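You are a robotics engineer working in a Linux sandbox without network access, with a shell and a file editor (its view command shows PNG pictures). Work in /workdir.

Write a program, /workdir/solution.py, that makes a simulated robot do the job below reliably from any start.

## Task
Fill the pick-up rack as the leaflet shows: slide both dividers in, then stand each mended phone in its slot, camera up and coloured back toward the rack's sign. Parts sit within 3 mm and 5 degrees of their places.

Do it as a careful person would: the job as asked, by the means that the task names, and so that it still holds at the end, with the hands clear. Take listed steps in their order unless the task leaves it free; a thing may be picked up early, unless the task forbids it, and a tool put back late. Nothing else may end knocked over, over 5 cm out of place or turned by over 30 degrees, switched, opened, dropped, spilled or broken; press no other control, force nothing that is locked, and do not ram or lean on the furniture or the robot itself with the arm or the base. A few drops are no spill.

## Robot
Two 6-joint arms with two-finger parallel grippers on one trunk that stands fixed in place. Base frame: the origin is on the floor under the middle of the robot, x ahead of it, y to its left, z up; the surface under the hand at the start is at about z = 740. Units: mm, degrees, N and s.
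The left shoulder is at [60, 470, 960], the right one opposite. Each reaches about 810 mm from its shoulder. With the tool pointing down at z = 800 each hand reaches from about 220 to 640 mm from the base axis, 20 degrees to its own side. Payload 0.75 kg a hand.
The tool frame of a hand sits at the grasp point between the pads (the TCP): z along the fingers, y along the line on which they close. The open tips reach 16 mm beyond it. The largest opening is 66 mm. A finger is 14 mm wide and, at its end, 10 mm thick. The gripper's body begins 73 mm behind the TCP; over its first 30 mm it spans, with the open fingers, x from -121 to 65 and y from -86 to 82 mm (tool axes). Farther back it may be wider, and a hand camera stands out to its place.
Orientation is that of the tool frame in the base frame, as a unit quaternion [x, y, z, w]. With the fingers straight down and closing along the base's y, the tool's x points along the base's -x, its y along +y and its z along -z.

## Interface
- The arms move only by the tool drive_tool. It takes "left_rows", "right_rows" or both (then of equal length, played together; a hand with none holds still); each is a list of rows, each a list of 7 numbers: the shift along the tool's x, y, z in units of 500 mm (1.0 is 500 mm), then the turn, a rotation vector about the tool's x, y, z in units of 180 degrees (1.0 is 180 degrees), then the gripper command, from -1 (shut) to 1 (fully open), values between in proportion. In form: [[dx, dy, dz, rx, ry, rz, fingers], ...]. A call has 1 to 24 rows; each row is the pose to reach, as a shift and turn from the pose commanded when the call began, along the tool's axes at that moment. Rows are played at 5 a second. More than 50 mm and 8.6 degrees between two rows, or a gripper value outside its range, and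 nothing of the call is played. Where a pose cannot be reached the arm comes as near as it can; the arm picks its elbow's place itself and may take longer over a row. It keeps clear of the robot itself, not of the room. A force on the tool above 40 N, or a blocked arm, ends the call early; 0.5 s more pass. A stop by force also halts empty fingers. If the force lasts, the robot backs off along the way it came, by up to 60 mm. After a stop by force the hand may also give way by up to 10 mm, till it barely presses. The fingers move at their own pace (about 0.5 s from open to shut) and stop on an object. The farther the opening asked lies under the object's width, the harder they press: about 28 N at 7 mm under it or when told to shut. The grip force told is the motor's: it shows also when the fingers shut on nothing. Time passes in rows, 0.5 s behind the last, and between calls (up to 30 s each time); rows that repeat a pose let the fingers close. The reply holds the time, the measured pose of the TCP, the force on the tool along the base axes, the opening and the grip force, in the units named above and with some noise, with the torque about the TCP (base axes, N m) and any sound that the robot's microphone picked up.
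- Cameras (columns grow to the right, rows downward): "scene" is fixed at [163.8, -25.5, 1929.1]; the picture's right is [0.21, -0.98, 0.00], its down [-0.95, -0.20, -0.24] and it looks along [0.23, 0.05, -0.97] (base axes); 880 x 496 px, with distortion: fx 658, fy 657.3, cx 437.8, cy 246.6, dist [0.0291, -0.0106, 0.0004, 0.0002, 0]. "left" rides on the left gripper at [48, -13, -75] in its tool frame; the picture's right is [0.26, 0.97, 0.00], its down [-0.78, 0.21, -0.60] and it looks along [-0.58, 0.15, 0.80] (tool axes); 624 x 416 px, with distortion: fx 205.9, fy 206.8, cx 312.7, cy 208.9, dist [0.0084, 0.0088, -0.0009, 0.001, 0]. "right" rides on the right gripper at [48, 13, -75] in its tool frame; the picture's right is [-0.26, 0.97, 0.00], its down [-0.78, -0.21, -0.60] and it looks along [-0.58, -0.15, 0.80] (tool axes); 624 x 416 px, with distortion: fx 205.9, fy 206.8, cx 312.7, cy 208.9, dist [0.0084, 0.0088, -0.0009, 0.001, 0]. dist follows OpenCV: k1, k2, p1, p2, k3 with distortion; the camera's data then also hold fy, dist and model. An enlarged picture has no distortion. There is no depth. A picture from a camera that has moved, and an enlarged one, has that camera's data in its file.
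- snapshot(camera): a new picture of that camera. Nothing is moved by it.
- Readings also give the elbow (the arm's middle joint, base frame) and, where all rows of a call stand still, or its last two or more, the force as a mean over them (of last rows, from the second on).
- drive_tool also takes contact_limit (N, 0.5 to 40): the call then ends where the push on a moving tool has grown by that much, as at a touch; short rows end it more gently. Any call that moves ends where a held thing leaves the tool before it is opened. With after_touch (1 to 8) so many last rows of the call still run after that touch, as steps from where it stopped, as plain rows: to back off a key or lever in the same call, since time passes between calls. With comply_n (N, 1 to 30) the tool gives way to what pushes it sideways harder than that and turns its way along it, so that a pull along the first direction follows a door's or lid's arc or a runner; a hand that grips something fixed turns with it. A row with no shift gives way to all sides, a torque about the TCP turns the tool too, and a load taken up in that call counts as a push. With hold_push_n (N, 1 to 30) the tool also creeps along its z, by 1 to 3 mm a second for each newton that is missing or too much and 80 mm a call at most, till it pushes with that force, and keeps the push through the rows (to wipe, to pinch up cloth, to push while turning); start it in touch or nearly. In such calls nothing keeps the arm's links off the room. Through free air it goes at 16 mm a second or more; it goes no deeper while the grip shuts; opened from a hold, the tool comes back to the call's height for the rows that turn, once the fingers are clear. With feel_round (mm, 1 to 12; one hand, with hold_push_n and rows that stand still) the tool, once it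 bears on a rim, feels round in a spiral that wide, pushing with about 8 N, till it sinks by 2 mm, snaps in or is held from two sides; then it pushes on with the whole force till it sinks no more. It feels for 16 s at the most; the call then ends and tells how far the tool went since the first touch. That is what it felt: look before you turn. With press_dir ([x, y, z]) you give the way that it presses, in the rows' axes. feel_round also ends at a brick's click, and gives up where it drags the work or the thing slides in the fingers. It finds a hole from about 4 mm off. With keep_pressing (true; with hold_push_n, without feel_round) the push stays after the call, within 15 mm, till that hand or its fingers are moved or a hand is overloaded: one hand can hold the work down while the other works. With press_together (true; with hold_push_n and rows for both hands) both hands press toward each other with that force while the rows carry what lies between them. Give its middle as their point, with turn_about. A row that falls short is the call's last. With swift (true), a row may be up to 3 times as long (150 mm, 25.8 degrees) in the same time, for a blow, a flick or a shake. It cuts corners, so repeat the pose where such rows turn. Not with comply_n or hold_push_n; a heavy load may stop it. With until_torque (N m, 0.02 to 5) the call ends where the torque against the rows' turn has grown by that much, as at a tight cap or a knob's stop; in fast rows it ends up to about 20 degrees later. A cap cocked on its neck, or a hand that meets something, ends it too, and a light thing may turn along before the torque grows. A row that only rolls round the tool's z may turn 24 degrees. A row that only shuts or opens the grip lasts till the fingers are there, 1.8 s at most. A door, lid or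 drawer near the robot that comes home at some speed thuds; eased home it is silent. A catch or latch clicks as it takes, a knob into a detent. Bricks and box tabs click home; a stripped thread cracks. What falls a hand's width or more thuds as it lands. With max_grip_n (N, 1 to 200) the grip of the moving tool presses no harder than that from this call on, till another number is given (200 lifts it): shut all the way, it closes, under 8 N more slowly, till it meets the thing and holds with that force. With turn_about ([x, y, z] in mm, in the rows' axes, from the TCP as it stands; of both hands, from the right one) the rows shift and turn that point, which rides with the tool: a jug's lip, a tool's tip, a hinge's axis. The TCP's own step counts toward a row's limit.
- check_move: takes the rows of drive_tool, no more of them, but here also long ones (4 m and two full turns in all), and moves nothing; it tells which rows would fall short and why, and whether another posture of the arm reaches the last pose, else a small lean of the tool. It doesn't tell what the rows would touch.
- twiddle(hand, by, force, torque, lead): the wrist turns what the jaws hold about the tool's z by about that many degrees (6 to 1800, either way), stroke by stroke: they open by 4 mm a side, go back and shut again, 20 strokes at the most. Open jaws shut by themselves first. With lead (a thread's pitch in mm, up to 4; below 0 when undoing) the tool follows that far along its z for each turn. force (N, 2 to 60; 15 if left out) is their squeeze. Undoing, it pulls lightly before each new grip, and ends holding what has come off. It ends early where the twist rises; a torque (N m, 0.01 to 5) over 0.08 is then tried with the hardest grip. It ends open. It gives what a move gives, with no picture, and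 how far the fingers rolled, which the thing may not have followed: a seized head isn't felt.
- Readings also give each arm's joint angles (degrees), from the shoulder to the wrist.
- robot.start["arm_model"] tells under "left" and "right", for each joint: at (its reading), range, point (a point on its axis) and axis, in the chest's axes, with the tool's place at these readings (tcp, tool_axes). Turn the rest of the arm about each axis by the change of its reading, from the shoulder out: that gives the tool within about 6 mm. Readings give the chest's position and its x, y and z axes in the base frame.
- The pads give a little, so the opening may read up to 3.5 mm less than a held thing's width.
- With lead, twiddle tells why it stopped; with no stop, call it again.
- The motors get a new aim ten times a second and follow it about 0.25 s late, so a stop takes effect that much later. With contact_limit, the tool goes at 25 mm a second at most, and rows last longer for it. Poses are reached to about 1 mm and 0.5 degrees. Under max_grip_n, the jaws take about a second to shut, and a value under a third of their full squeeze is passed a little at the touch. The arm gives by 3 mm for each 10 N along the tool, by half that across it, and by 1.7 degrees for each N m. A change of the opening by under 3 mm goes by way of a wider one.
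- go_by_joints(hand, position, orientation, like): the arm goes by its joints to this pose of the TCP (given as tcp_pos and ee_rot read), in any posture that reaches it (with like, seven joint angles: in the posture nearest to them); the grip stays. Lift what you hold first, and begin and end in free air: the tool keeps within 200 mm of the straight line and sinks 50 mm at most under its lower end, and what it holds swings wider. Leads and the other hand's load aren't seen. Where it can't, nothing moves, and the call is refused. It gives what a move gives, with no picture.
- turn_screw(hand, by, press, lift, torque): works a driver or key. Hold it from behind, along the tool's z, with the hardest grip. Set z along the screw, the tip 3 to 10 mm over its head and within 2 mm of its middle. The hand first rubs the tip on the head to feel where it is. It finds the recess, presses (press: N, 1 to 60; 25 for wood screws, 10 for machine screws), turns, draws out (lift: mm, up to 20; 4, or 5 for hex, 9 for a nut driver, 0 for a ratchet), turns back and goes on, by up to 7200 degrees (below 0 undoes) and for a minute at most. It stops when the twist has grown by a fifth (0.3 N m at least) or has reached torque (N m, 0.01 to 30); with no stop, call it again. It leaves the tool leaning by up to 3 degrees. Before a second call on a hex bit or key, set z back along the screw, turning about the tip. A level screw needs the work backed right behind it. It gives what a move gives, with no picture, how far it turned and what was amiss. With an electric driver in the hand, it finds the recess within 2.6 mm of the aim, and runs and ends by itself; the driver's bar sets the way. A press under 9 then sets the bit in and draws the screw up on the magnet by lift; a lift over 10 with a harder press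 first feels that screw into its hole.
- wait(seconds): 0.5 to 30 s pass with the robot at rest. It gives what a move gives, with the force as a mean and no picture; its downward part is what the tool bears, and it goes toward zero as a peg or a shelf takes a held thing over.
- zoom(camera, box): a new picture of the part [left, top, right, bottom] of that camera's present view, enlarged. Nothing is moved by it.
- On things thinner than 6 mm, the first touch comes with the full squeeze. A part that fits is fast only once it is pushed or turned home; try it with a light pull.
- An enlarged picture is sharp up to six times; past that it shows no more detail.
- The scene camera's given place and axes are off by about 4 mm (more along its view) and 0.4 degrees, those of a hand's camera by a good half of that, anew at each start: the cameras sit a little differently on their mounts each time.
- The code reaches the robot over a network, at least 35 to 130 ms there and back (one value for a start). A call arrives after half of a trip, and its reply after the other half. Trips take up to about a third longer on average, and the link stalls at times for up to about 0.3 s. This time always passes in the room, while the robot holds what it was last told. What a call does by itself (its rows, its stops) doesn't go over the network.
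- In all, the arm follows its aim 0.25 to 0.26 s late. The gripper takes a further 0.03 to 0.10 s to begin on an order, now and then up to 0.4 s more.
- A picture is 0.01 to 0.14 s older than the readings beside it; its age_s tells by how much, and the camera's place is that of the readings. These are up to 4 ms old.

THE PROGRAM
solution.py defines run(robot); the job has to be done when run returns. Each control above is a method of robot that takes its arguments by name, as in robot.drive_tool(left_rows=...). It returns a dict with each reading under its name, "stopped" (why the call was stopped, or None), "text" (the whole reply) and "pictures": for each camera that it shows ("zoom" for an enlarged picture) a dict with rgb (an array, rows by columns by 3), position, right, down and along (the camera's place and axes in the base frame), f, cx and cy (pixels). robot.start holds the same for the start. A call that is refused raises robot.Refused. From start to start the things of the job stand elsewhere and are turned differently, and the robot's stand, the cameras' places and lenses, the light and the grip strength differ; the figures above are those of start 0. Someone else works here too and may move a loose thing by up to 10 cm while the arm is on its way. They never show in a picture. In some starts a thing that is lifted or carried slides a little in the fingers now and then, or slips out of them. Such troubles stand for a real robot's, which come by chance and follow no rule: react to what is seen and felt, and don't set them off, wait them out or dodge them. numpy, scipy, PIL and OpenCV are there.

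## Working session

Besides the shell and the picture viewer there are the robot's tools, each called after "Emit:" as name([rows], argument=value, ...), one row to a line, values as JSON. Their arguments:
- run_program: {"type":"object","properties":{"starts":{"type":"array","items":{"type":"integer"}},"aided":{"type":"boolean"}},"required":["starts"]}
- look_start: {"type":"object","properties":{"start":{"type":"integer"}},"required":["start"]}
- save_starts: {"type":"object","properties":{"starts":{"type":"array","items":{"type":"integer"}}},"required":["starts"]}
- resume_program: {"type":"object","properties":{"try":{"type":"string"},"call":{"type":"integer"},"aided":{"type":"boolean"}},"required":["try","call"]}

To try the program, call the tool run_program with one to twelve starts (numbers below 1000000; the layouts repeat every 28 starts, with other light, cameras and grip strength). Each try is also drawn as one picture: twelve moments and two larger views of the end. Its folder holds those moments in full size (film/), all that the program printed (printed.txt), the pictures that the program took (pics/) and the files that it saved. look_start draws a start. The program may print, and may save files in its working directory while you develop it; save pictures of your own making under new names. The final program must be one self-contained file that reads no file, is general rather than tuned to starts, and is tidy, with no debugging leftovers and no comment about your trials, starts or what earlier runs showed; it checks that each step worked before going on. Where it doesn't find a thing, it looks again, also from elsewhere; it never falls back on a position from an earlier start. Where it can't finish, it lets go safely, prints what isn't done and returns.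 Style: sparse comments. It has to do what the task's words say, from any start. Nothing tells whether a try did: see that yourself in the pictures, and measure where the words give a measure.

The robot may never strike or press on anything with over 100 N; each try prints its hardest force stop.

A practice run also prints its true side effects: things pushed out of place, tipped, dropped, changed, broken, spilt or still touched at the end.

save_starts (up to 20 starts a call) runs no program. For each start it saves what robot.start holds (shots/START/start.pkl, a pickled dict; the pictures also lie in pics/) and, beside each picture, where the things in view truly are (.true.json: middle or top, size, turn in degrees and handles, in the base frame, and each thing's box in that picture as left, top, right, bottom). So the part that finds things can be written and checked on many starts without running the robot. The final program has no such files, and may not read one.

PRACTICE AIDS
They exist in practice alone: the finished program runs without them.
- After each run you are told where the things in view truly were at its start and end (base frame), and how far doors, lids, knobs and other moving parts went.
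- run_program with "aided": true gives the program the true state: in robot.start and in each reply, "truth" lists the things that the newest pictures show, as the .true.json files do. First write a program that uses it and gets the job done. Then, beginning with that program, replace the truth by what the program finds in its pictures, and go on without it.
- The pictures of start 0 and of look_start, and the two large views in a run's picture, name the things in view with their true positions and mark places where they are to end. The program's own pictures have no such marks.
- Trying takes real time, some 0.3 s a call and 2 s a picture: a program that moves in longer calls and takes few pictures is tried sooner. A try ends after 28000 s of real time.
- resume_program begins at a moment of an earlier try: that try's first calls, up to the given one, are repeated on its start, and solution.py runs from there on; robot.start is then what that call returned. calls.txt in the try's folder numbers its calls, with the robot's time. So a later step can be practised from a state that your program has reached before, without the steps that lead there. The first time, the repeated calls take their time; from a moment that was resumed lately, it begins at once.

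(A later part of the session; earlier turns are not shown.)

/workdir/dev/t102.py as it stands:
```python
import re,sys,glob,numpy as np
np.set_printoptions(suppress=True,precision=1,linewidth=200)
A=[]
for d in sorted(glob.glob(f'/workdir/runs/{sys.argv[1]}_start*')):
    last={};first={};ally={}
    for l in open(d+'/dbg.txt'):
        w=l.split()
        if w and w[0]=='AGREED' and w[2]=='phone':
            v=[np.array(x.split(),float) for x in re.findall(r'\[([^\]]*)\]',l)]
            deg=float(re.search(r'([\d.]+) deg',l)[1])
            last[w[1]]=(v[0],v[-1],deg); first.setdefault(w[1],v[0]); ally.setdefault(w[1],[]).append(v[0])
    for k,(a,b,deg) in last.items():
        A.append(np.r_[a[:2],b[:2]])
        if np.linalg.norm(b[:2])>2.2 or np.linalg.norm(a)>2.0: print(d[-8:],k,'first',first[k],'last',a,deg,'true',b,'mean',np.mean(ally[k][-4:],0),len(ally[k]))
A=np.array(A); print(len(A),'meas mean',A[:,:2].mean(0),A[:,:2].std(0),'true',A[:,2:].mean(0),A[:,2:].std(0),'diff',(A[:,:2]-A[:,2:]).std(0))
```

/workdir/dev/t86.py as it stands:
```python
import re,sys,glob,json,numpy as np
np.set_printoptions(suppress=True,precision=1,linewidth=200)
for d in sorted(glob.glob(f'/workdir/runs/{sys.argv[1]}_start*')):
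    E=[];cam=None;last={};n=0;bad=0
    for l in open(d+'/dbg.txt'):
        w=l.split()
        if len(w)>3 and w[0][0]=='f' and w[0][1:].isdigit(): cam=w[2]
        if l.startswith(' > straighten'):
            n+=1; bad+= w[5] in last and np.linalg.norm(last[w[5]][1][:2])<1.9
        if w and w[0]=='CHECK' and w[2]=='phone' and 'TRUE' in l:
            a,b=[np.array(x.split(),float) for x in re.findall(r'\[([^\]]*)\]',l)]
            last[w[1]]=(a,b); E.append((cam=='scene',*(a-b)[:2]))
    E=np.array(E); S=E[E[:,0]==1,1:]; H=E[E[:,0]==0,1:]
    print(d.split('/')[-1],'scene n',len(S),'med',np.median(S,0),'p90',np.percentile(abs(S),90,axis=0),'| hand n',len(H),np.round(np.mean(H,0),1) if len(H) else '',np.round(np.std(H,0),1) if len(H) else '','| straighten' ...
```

```bash
cd /workdir/dev; ls; ls ../runs | tail -20; wc -l p[0-9]_*.py; python3 t86.py 027 | tail -30; python3 t102.py 027
```

```text
S.py
S_old.py
a.txt
an2.py
an2b.py
an3.py
b.txt
ba0.py
ba1.py
c67.pkl
cal1.py
cal2.py
cal4.pkl
cal5.pkl
cols.pkl
data.py
dbg.py
dv.py
e1.py
e10.py
e11.py
e12.py
e2.py
e3.py
e4.py
e5.py
e6.py
e7.py
e8.py
e9.py
ed.py
fake.py
held.pkl
lag76.pkl
lagdata.py
lib0.py
mk.sh
mont.py
old
p1_geom.py
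p2_things.py
p3_arm.py
p4_vision.py
p5_scene.py
p6_control.py
p7_plan.py
p8_bench.py
p9_job.py
ph5.pkl
r54.pkl
r59.pkl
r67_a.pkl
r67_b.pkl
r67_base.pkl
r95.pkl
r98.pkl
r99.pkl
rackcases.pkl
replay.py
reviews.pkl
reviews_sil.pkl
rp.pkl
rp.py
slant.pkl
t1.py
t10.py
t100.py
t101.py
t102.py
t103.py
t104.py
t11.py
t12.py
t13.py
t14.py
t15.py
t16.py
t17.py
t18.py
t19.py
t2.py
t20.py
t21.py
t22.py
t23.py
t24.py
t25.py
t26.py
t27.py
t28.py
t29.py
t3.py
t30.py
t31.py
t32.py
t33.py
t34.py
t35.py
t36.py
t37.py
t4.py
t40.pkl
t40.py
t41.pkl
t41.py
t42.py
t5.py
t50.py
t51.py
t52.py
t53.py
t54.py
t55.py
t56.py
t57.py
t58.py
t59.py
t6.py
t60.py
t61.py
t62.py
t63.py
t64.py
t65.py
t66.py
t67.py
t68.py
t69.py
t7.py
t70.py
t71.py
t72.py
t73.py
t74.py
t75.py
t76.py
t77.py
t78.py
t79.py
t8.py
t80.py
t81.py
t82.py
t83.py
t84.py
t85.py
t86.py
t9.py
t90.py
t91.py
t92.py
t93.py
t94.py
t95.py
t96.py
t97.py
t98.py
t99.py
top.py
v.sh
vis0.py
x1.py
x2.py
x3.py
x4.py
x5.py
x6.py
x7.py
026_start30
026_start32
026_start33
026_start34
026_start37
026_start38
026_start39
026_start58
027_start56
027_start57
027_start59
027_start60
027_start62
027_start63
027_start64
027_start65
027_start67
027_start68
027_start69
027_start86
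   153 p1_geom.py
    58 p2_things.py
    76 p3_arm.py
   336 p4_vision.py
    95 p5_scene.py
   288 p6_control.py
   197 p7_plan.py
   315 p8_bench.py
   818 p9_job.py
  2336 total
027_start56 scene n 11 med [-0.2  1. ] p90 [0.5 2. ] | hand n 49 [-0.2  1. ] [0.5 0.4] | straighten 1 needless 0 | worst end 3.3
027_start57 scene n 12 med [-0.4  0. ] p90 [0.5 1.1] | hand n 47 [-0.  -0.4] [0.8 1. ] | straighten 1 needless 0 | worst end 2.4
027_start59 scene n 12 med [0.4 0.1] p90 [1.  0.5] | hand n 51 [0.  0.6] [0.4 0.4] | straighten 2 needless 1 | worst end 2.3
027_start60 scene n 9 med [-0.5  0.4] p90 [0.8 1.2] | hand n 45 [-0.2  0.4] [0.3 0.7] | straighten 0 needless 0 | worst end 2.2
027_start62 scene n 13 med [0.  0.5] p90 [0.4 0.8] | hand n 45 [-0.4  0.6] [0.4 0.7] | straighten 1 needless 0 | worst end 2.6
027_start63 scene n 11 med [0.  0.1] p90 [0.9 0.5] | hand n 52 [-0.4 -0.3] [0.5 0.5] | straighten 1 needless 0 | worst end 1.5
027_start64 scene n 10 med [0. 1.] p90 [0.9 1.3] | hand n 44 [0.2 1. ] [0.4 0.4] | straighten 0 needless 0 | worst end 2.7
027_start65 scene n 12 med [0.2 0.8] p90 [0.6 1.2] | hand n 46 [0.3 0.6] [0.7 0.8] | straighten 0 needless 0 | worst end 3.3
027_start67 scene n 17 med [0.  0.9] p90 [1.8 1.1] | hand n 52 [-0.   0.3] [0.6 0.6] | straighten 2 needless 0 | worst end 2.1
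027_start68 scene n 13 med [-0.4  0.3] p90 [0.8 0.6] | hand n 43 [-0.6  0.9] [0.5 0.5] | straighten 0 needless 0 | worst end 2.0
027_start69 scene n 15 med [-0.1  0.3] p90 [0.6 0.6] | hand n 60 [-0.6 -0.2] [0.6 0.5] | straighten 3 needless 0 | worst end 2.2
027_start86 scene n 12 med [-0.   0.8] p90 [0.5 1.3] | hand n 57 [-0.4  0.8] [0.5 0.7] | straighten 2 needless 0 | worst end 3.0
_start56 orange first [ 1.2 -0.6 -0. ] last [ 1.7 -0.5 -0. ] 0.4 true [ 2.5 -2.1 -0.5] mean [ 1.5 -0.6  0. ] 10
_start56 green first [ 1.6 -0.9 -0. ] last [ 1.6 -0.7 -0. ] 0.1 true [ 1.9 -1.6 -0.5] mean [ 1.6 -0.9  0. ] 4
_start57 white first [3.8 0.6 0. ] last [0.9 0.7 0. ] 0.2 true [ 0.7  2.3 -0.5] mean [0.8 0.7 0. ] 9
_start59 green first [-1.2 -1.2 -0. ] last [-1.8 -1.1 -0.1] 0.1 true [-1.4 -1.6 -0.5] mean [-1.5 -1.1 -0.1] 7
_start59 black first [ 0.  -0.9 -0.1] last [-0.1 -0.7 -0. ] 0.3 true [-0.1 -2.3 -0.5] mean [-0.1 -0.8 -0.1] 4
_start60 orange first [ 1.6 -0.5 -0. ] last [ 1.5 -1.  -0.1] 0.2 true [ 2.1 -0.7 -0.5] mean [ 1.6 -0.9 -0.1] 9
_start60 black first [-1.1 -1.6 -0. ] last [-1.1 -1.7 -0.1] 0.2 true [-1.  -2.  -0.5] mean [-1.1 -1.8 -0.1] 6
_start62 black first [ 0.7 -1.5 -0.1] last [ 0.6 -1.7 -0.1] 0.1 true [ 1.2 -2.3 -0.5] mean [ 0.6 -1.6 -0.1] 4
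_start64 orange first [ 1.6 -0.2 -0. ] last [ 2.1 -0.5 -0. ] 0.0 true [ 2.2 -1.6 -0.5] mean [ 2.  -0.6  0. ] 9
_start64 purple first [-0.6 -0.8 -0. ] last [-0.4 -0.9 -0. ] 0.1 true [-1.2 -2.  -0.5] mean [-0.5 -0.9  0. ] 3
_start65 orange first [-1.6 -0.4 -0. ] last [-1.5 -1.  -0.1] 0.1 true [-1.3 -2.1 -0.5] mean [-1.5 -1.  -0.1] 9
_start65 pink first [-1.5 -1.1 -0. ] last [-1.4 -1.4 -0.1] 0.1 true [-2.3 -2.3 -0.5] mean [-1.4 -1.3 -0.1] 5
_start69 purple first [ 2.2 -0.9 -0. ] last [-1.5  1.6  0. ] 0.1 true [-1.4  1.7 -0.5] mean [-0.5  1.1  0. ] 4
_start86 orange first [-0.5 -1.5 -0.1] last [-0.6 -2.  -0.2] 0.2 true [-0.3 -3.  -0.5] mean [-0.6 -2.  -0.2] 11
_start86 white first [-2.7  0.  -0. ] last [ 0.2 -0.  -0. ] 0.1 true [ 1.2 -1.9 -0.5] mean [ 0.6 -0.5 -0. ] 9
_start86 black first [-1.7 -0.8 -0.1] last [-2.  -1.3 -0.1] 0.2 true [-1.3 -1.8 -0.5] mean [-1.9 -1.2 -0.1] 7
_start86 pink first [ 0.9 -1.5 -0. ] last [ 0.7 -2.  -0.1] 0.1 true [ 1.1 -2.  -0.5] mean [ 0.8 -1.9 -0.1] 6
108 meas mean [-0.1 -0.2] [0.9 0.9] true [ 0.  -0.6] [0.9 1.1] diff [0.5 0.6]
```

```bash
cd /workdir/dev; cat p2_things.py p8_bench.py
```

```text
# ---------------------------------------------------------------- the things

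TABLE = 740.0
LEAFLET = (("white", "blue", "orange"), ("green", "pink", "black"), ("red", "yellow", "purple"))
COLOURS = {
    "white": (227, 222, 210), "blue": (66, 108, 198), "orange": (250, 148, 72),
    "green": (72, 150, 90), "pink": (220, 150, 175), "black": (56, 55, 54),
    "red": (202, 55, 61), "yellow": (246, 224, 76), "purple": (118, 74, 168),
    "divider": (128, 84, 52), "finger": (30, 30, 30), "rack": (190, 186, 118), "table": (95, 130, 104),
    "printer": (64, 71, 72), "screen": (35, 35, 37),
}
# A phone's lenses stand out toward the sign, so its body belongs a little behind the middle of its slot.
SLOT_X, SLOT_Y, GROOVE_X = (-83.4, 0.0, 83.4), (40.3, 0.3, -39.7), 41.7
STEPS, SLOT_FLOORS, GROOVE_FLOOR = (93.0, 82.2, 64.3, 46.3), (44.0, 26.0, 8.0), 8.0


def levelled(T):
    """The pose on the table that is nearest to this pose of the rack."""
    return pose(rz(heading(T)), [*apply(T, [0, 0, 50])[:2], TABLE])


def rack_solid():
    """Origin on the table under its middle; y points from the sign to the back."""
    foot, wide = 3.5, 58.3
    end = [(-wide, foot), (-wide, 50.1), (40.1, 97), (wide, 97), (wide, foot)]
    pieces = [prism(end, -129, -122.7), prism(end, 122.7, 129), box(-128, 128, -57, 57, foot, 8),
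              box(-128, 128, -wide + 0.01, -54.9, foot, STEPS[3] - 2.7),
              box(-128, 128, 54.9, wide - 0.01, foot, STEPS[0] - 2.7)]
    for a, b in (-122.7, -44), (-39.4, 39.4), (44, 122.7):
        for (c, d), top in zip(((46.1, wide), (6.1, 33.9), (-33.9, -6.1), (-wide, -46.1)), STEPS):
            pieces.append(np.vstack([box(a, b, c, d, foot, top - 2.7),
                                     box(a + 1.25, b - 1.25, c + 2.25, d - 2.25, top - 1, top)]))
    return Solid(pieces)


def phone_solid(wide=29.4, long=62.5, thick=3.5, radius=8.8):
    """Origin in its middle; y points to the camera end, z out of the coloured back."""
    arc = np.radians(np.linspace(0, 90, 5))
    return Solid([np.array([(sx * (wide + radius * (np.cos(a) - 1)), sy * (long + radius * (np.sin(a) - 1)), z)
                            for a in arc for sx in (-1, 1) for sy in (-1, 1) for z in (-thick, thick)])])


def divider_solid(low=56.6, knee=24.0, long=52.5, high=104.0):
    """Origin in the middle of its foot; y points to the high end."""
    outline = [(-long, 0), (-long, low), (knee, high), (long - 6, high), (long, high - 6), (long, 0)]
    return Solid([prism(outline, -1.5, 1.5)])


def fingers_solid(opening, grow=0.0, tip=(-1.5, 8.45, 0, 2, 16.2), root=(-22.3, 20.9, 5.45, 27.9, -45)):
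    levels = [tip[:4] + (tip[4] + grow,), root, root[:4] + (-70,)]
    return Solid([np.array([(x, side * (opening / 2 + y), z) for x0, x1, y0, y1, z in levels
                            for x in (x0 - grow, x1 + grow) for y in (y0 - grow, y1 + grow)]) for side in (-1, 1)])


RACK, PHONE, DIVIDER = rack_solid(), phone_solid(), divider_solid()
WALL, WALL_PLACE = Solid([box(-122, 122, -6.1, 6.1, -11, 0)]), shift(0, 52.2, STEPS[0])


# ---------------------------------------------------------------- what stands where

PRINTER = Solid([box(-53, 53, -58, 58, 0, 74)])
STAND, TWIN_GAP = Solid([box(-7, 7, -37, 37, -4, 16)]), 39.5
PLATFORM = box(-300, 215, -750, 750, 0, 850)
ROUGH, FAIR, FINE = np.array([[4, 4, 5, 7, 7, 4], [2, 2, 5, 6, 6, 1.5], [1, 1, 1, 1.5, 1.5, 0.7]], float)
AT_REST, FLAT = np.array([[1, 1, 0.3, 0.05, 0.05, 0.4], [2, 2, 2, 0.4, 0.4, 1.5]])
MAT, CLUTTER = TABLE + 11, TABLE + 21
NUDGED, STANDING, UPRIGHT = np.array([[8, 8, 1, 1, 1, 4], [4, 5, 3, 0.3, 2.5, 2], [4, 4, 5, 0.7, 1.4, 2.4]])
AROUND = np.vstack([lattice(box(*sides, 0, 0), 4) for sides in (
    (-37, 37, -70, -70), (-37, 37, 70, 70), (-37, -37, -70, 70), (37, 37, -70, 70))])


def laid_flat(T):
    return pose(rot(np.degrees(np.cross(T[:3, 2], [0, 0, np.sign(T[2, 2])]))) @ T[:3, :3], T[:3, 3])


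class Thing:
    def __init__(self, name, solid, colour, place=None):
        self.name, self.solid, self.colour, self.place = name, solid, colour, place
        self.pose = self.doubt = self.home = self.seat = None
        self.misses, self.blanks, self.end, self.checked, self.sought = [], [], 0.0, False, False
        self.block = box(*np.c_[solid.points.min(0), solid.points.max(0)].ravel())
        self.hull_points = lattice(self.block, 20)
        if solid is not PHONE:
            self.block = solid.points[ConvexHull(solid.points).vertices]

    def expect(self, T, doubt=FINE):
        self.pose, self.doubt = T, doubt

    def points(self):
        return apply(self.pose, self.block)

    def weigh_ends(self, evidence):
        """Adds to the evidence that a phone's lenses lie at its +y end, and turns its frame if they do not."""
        turn = pose(rz(180 * (self.end + evidence < 0)))
        self.pose, self.end = self.pose @ turn, abs(self.end + evidence)
        return turn

    def miss_costs(self, T):
        """Counts against tool poses that are like those which failed."""
        distances = [np.linalg.norm((T - miss)[:, :3, 2:] * [30, 1], axis=(1, 2)) for miss in self.misses]
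        return sum(9 * np.exp(-distance / 20) for distance in distances)

    def error(self):
        """How far it stands from its place, in mm and degrees."""
        middle = shift(*self.block.mean(0))
        return apart(self.seat @ middle, self.place @ middle)

    def in_place(self, distance=3.0, angle=5.0):
        return self.checked and self.error()[0] < distance and self.error()[1] < angle


class Bench:
    def __init__(self, rig):
        self.rig, self.calibration = rig, rig.calibration
        self.rack = Thing("rack", RACK, "rack")
        self.dividers = [Thing(f"{which} divider", DIVIDER, "divider", shift(x, 0, GROOVE_FLOOR))
                         for which, x in (("left", -GROOVE_X), ("right", GROOVE_X))]
        self.rows = [[Thing(f"{colour} phone", PHONE, colour, pose(rx(90), (x, y, floor + 62.5)))
                      for colour, x in zip(colours, SLOT_X)]
                     for colours, y, floor in zip(LEAFLET, SLOT_Y, SLOT_FLOORS)]
        self.phones = sum(self.rows, [])
        self.things = [self.rack] + self.phones + self.dividers
        self.fixtures, self.edge, self.ground = [], AREA[0, :2], MAT

    def holder(self, thing):
        return next((arm for arm in self.rig.arms.values() if arm.load is thing), None)

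    def loose(self, thing):
        return thing.seat is None and not self.holder(thing)

    def racked(self, thing):
        return thing is self.rack or thing.seat is not None

    def resting(self, *but):
        return [t for t in self.things if t.pose is not None and t not in but and not self.holder(t)]

    def riders(self, thing):
        return [t for t in self.things if thing is self.rack and t.seat is not None]

    def extent(self, thing):
        return np.vstack([apply(t.pose, t.hull_points) for t in [thing] + self.riders(thing)])

    def world(self, arms=(), but=(), floor=TABLE + 40):
        """Everything in the way, these arms included. The floor covers small clutter."""
        pieces = [box(200, 1100, -900, 1200, 0, floor), PLATFORM] + self.fixtures
        for thing in self.resting(*but):
            if thing is self.rack and floor <= TABLE:
                pieces += [apply(thing.pose, piece) for piece in RACK.corners]
            elif thing.points()[:, 2].max() > floor:
                pieces.append(thing.points())
        for arm in arms:
            pieces += arm_pieces(arm)
            if arm.load and arm.load not in but:
                pieces.append(apply(arm.load_pose(), arm.load.block))
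        return Solid(pieces)

    def zoom(self, camera, points, margin=12):
        """An enlarged picture in which the arms are known to hide things."""
        view = self.rig.zoom(camera, points, margin)
        for arm in self.rig.arms.values():
            if arm.side != camera:
                view.blockers.append((Solid(arm_pieces(arm)), inv(view.T)))
        return view

    def fit(self, thing, view, T, root):
        M, own = inv(view.T) @ T, view.blockers
        u = view.project(apply(T, thing.block))
        view.blockers = list(own)
        for other in self.things:
            where = T @ other.seat if other in self.riders(thing) else other.pose
            if self.holder(other):
                where = self.holder(other).load_pose()
            if other is not thing and where is not None:
                v = view.project(apply(where, other.block))
                if (v.max(0) > u.min(0)).all() and (v.min(0) < u.max(0)).all():
                    view.blockers.append((other.solid, inv(view.T) @ where))
        if thing.solid is DIVIDER and self.loose(thing):
            view.blockers.append((STAND, M))
        fit = fit_rack(view, M, root) if thing is self.rack else \
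            fit_outline(view, thing.solid, M, root, COLOURS[thing.colour])
        if thing.solid is DIVIDER or thing.solid is PHONE and aspect(fit.M) > -0.6:
            fit = fit._replace(quality=fit.quality / self.off_colour(thing, tone(view.colour_of(thing.solid, fit.M))))
        view.blockers = own
        return fit

    def off_colour(self, thing, seen):
        """1 for a fitting colour, else more. A loose phone must look more like itself than like any other."""
        far = unlike(seen, tone(COLOURS[thing.colour]))
        if not self.loose(thing):
            return max(1, far / 4)
        nearest = min(unlike(seen, tone(COLOURS[phone.colour])) for phone in self.phones)
        return max(1, far / 2.2, 0.5 + 2.5 * (far - nearest) if thing.solid is PHONE else 0)

    def measure(self, thing, view):
        """Fits a thing at rest near where it is believed to be, and failing that a little way off or lying level."""
        T = levelled(thing.pose) if thing is self.rack else thing.pose
        doubts = (np.eye(4), thing.doubt), (inv(T) @ view.T, self.calibration.doubt(view))
        fit = self.fit(thing, view, T, spread(*doubts))
        nudge = np.eye(4), NUDGED
        if self.racked(thing):
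            nudge = inv(T) @ self.rack.pose, NUDGED * [1, 1, 0, 0, 0, 1]
        guesses = [(T, spread(*doubts, nudge))]
        if thing.solid is PHONE and self.loose(thing):
            guesses.insert(0, (laid_flat(T), spread((np.eye(4), [3, 3, 4, 0.5, 0.5, 2]), doubts[1])))
        for guess in guesses:
            if fit.quality < (0.62 if thing is self.rack else 0.76):
                other = self.fit(thing, view, *guess)
                fit = other if other.quality > max(fit.quality + 0.07, 0.6) else fit
        return fit

    def note(self, thing, view, fit):
        thing.pose = view.T @ fit.M
        if self.racked(thing):
            self.rack.expect(thing.pose if thing is self.rack else thing.pose @ inv(thing.seat), AT_REST)
            for each in self.riders(self.rack):
                each.pose = self.rack.pose @ each.seat
        elif thing.solid is DIVIDER:
            # In its stand a divider's foot is level.
            level = pose(rx(-np.degrees(np.arcsin(thing.pose[2, 1]))))
            thing.pose = thing.pose @ shift(z=80) @ level @ shift(z=-80)
            thing.doubt = STANDING * (1 if view.camera == "scene" else 0.5)
        elif view.camera != "scene":
            thing.doubt = FINE
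        else:
            # From afar a phone's height and tilt hardly show. With bare table all round it, it lies flat.
            flat = (self.ground_under(apply(thing.pose, AROUND)) == TABLE).mean() > 0.95
            ray = thing.pose[:3, 3] - view.T[:3, 3]
            thing.pose[:3, 3] = view.T[:3, 3] + ray * ((TABLE + 4 if flat else LEVEL - 2) - view.T[2, 3]) / ray[2]
            if flat:
                thing.expect(laid_flat(thing.pose), FLAT)

    def from_above(self, thing):
        view = self.zoom("scene", self.extent(thing), 10)
        fit = self.measure(thing, view)
        if fit.quality < 0.48:
            raise Trouble(f"the {thing.name} is not where it was")
        return view, fit

    def free(self, top, *but):
        """Where on the table no other known thing shows."""
        taken = np.zeros(top.seen.shape, np.float32)
        for points in self.fixtures + [t.points() for t in self.resting(*but)]:
            taken += top.shape(points)
        return (cv2.dilate(taken, np.ones((3, 3))) == 0) & top.seen

    def on_table(self, top, margin=0):
        return (top.points[..., :2] > self.edge - margin).all(2)

    def survey_ground(self, top):
        """How high things may stand on the table, judged by colour: not at all on green, and little on dark grey."""
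        a, b, light = np.moveaxis(top.tones, -1, 0)
        bare = top.seen & (a < -0.1) & (abs(b) < 0.3) | ~self.on_table(top)
        other = top.seen & ~bare & ((np.hypot(a, b) > 0.13) | (light > 5.15))
        other = cv2.morphologyEx(np.uint8(other), cv2.MORPH_OPEN, np.ones((4, 4)))
        self.ground = np.where(bare, TABLE, np.where(other, CLUTTER, np.where(top.seen, MAT, self.ground)))

    def ground_under(self, points, reach=0):
        ground = maximum_filter(self.ground, 2 * round(reach / CELL) + 1)
        cells = np.clip(np.rint((points[..., :2] - AREA[0, :2]) / CELL).astype(int), 0, np.array(ground.shape) - 1)
        return ground[cells[..., 0], cells[..., 1]]

    def survey_table(self, top):
        """Finds the table's edges and the leaflets that lean at its back."""
        green = top.likeness("table") > 0.4
        self.edge = top.points[np.argmax(green.sum(1) > 60), np.argmax(green.sum(0) > 25), :2]
        self.survey_ground(top)
        paper = (top.likeness("white") > 0.3) & self.on_table(top, -10) & self.free(top)
        count, labels = cv2.connectedComponents(paper.astype(np.uint8))
        for P in (top.points[labels == k, :2] for k in range(1, count)):
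            if P[:, 0].max() > 760 and np.ptp(P[:, 1]) > 140:
                # Only the sheet's foot is on the table: the straight front edge of what shows.
                turns = [rz(angle)[:2, :2] for angle in range(-16, 17, 2)]
                R, foot = max(((R, Q[Q[:, 0] < Q[:, 0].min() + 15]) for R, Q in zip(turns, P @ turns)),
                              key=lambda option: len(option[1]))
                (x, right), left = foot.min(0), foot[:, 1].max()
                sheet = [(x + back, y, TABLE + up) for back, up in ((0, 0), (110, 280), (250, 0))
                         for y in (right - 10, left + 10)]
                self.fixtures.append(np.array(sheet) @ block_diag(R.T, 1))

    def survey_printer(self, top):
        likeness = np.maximum(top.likeness("printer"), 0.5 * top.likeness("white")) * self.free(top)
        score, T = top.match(likeness * self.on_table(top), PRINTER.points, [shift(z=TABLE)], 1)[0]
        if score > 0.22:
            fit = fit_outline(top.view, PRINTER, inv(top.view.T) @ T, np.diag([9, 9, 0.1, 0.1, 0.1, 4]),
                              COLOURS["printer"])
            self.fixtures.append(apply(top.view.T @ fit.M, PRINTER.points * 1.04) if fit.quality > 0.5 else
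                                 apply(T, PRINTER.points * 1.12))

    def likely_poses(self, thing, top, face_down, hints):
        """Yields poses on the table at which a thing may be, each with an enlarged picture."""
        riders, divider = self.riders(thing), thing.solid is DIVIDER
        twins = [t for t in self.resting(thing) if divider and t.solid is DIVIDER and self.loose(t)]
        for T in [*hints, *(twin.pose @ shift(x) for twin in twins for x in (-TWIN_GAP, TWIN_GAP))]:
            yield T, self.zoom(top.view.camera, apply(T, thing.block), 10)
        height = {RACK: TABLE, PHONE: LEVEL, DIVIDER: TABLE + 4}[thing.solid]
        colours = ["screen"] if face_down else [t.colour for t in [thing] + riders]
        points = np.vstack([thing.block] + [apply(t.seat, t.block) for t in riders])
        likeness = top.likeness(*colours) * self.free(top, thing, *riders)
        likeness *= self.on_table(top, 75 if thing is self.rack else 15)
        if divider:
            likeness = cv2.dilate(likeness, np.ones((3, 3)))
        turns = stances(height, 8, 360 if riders or divider else 180, ry(180 * face_down))
        for score, T in top.match(likeness, points, turns, 10 if divider else 4):
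            if score > 0.05:
                close = TopView(self.zoom(top.view.camera, apply(T, points), 10))
                likeness = close.likeness(*colours) * self.free(close, thing, *riders)
                turns = [pose(rz(a) @ T[:3, :3], (0, 0, height)) for a in range(-12, 13, 3)]
                yield close.match(likeness, points, turns, 1, T[:2, 3])[0][1], close.view

    def merit(self, thing, view, fit):
        """How much a fit looks like the thing itself, and not like print, a mat or what was mistaken for it before."""
        merit = fit.quality
        if thing.solid is PHONE:
            lenses = aspect(fit.M) < 0 or abs(camera_end(view, fit.M)) > 1
            merit *= plainness(view, fit.M) ** 0.5 * (1 if lenses else 0.8)
        if view.camera == "scene":
            merit *= 0.7 ** sum(apart(blank, view.T @ fit.M)[0] < 20 for blank in thing.blanks)
        return merit

    def find(self, thing, top, least=0.5, face_down=False, hints=()):
        """Searches the table for a thing and checks the likely places in enlarged pictures."""
        phone, best = thing.solid is PHONE, (least - 0.05 * bool(self.riders(thing)), None, None)
        enough = 0.58 if thing is self.rack else 0.72
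        for T, view in self.likely_poses(thing, top, face_down, hints):
            for variant in [shift(y=y) for y in (0, 13, -13)] if phone else [pose(rz(0)), pose(rz(180))]:
                fit = self.fit(thing, view, T @ variant, np.diag(ROUGH if phone else UPRIGHT))
                best = max(best, (self.merit(thing, view, fit), view, fit), key=lambda b: b[0])
                if phone and (best[0] > enough or fit.quality < 0.25):
                    break
            if best[1] and best[0] > enough:
                break
        _, view, fit = best
        if view is None:
            return False
        thing.doubt, thing.end = FAIR, 0.0
        self.note(thing, view, fit)
        if phone:
            thing.weigh_ends(camera_end(view, fit.M))
        return True

    def overview(self, camera="scene"):
        return TopView(self.zoom(camera, lattice(AREA, 60), 0))

    def survey_rack(self):
        """Measures the rack from above, where it was or wherever it is now. Returns the picture, if it is seen."""
        for search in False, True:
            if self.find(self.rack, self.overview()) if search else self.rack.pose is not None:
                view = self.zoom("scene", self.extent(self.rack), 10)
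                fit = self.measure(self.rack, view)
                if fit.quality > 0.55:
                    self.note(self.rack, view, fit)
                    return view
        return None

    def survey(self):
        """Finds the rack and all that lies loose, from the scene camera. What an arm hides is taken to stay put."""
        if not self.fixtures:
            self.rig.gain = self.rig.gain * self.overview().white_balance()
        top = self.overview()
        loose = [t for t in self.phones + self.dividers if self.loose(t)]
        loose = [t for t in loose if t.pose is None or not top.view.hidden(apply(inv(top.view.T), t.points())).any()]
        hints = {t: [t.pose] if t.pose is not None and t.pose[2, 3] < CLUTTER + 10 else [] for t in loose}
        for thing in loose:
            thing.expect(None)
        self.fixtures = []
        self.survey_rack()
        self.survey_table(top)
        for least, thing in product((0.7, 0.5), loose):
            if thing.pose is None:
                self.find(thing, top, least, hints=hints[thing])
        self.survey_printer(top)
```

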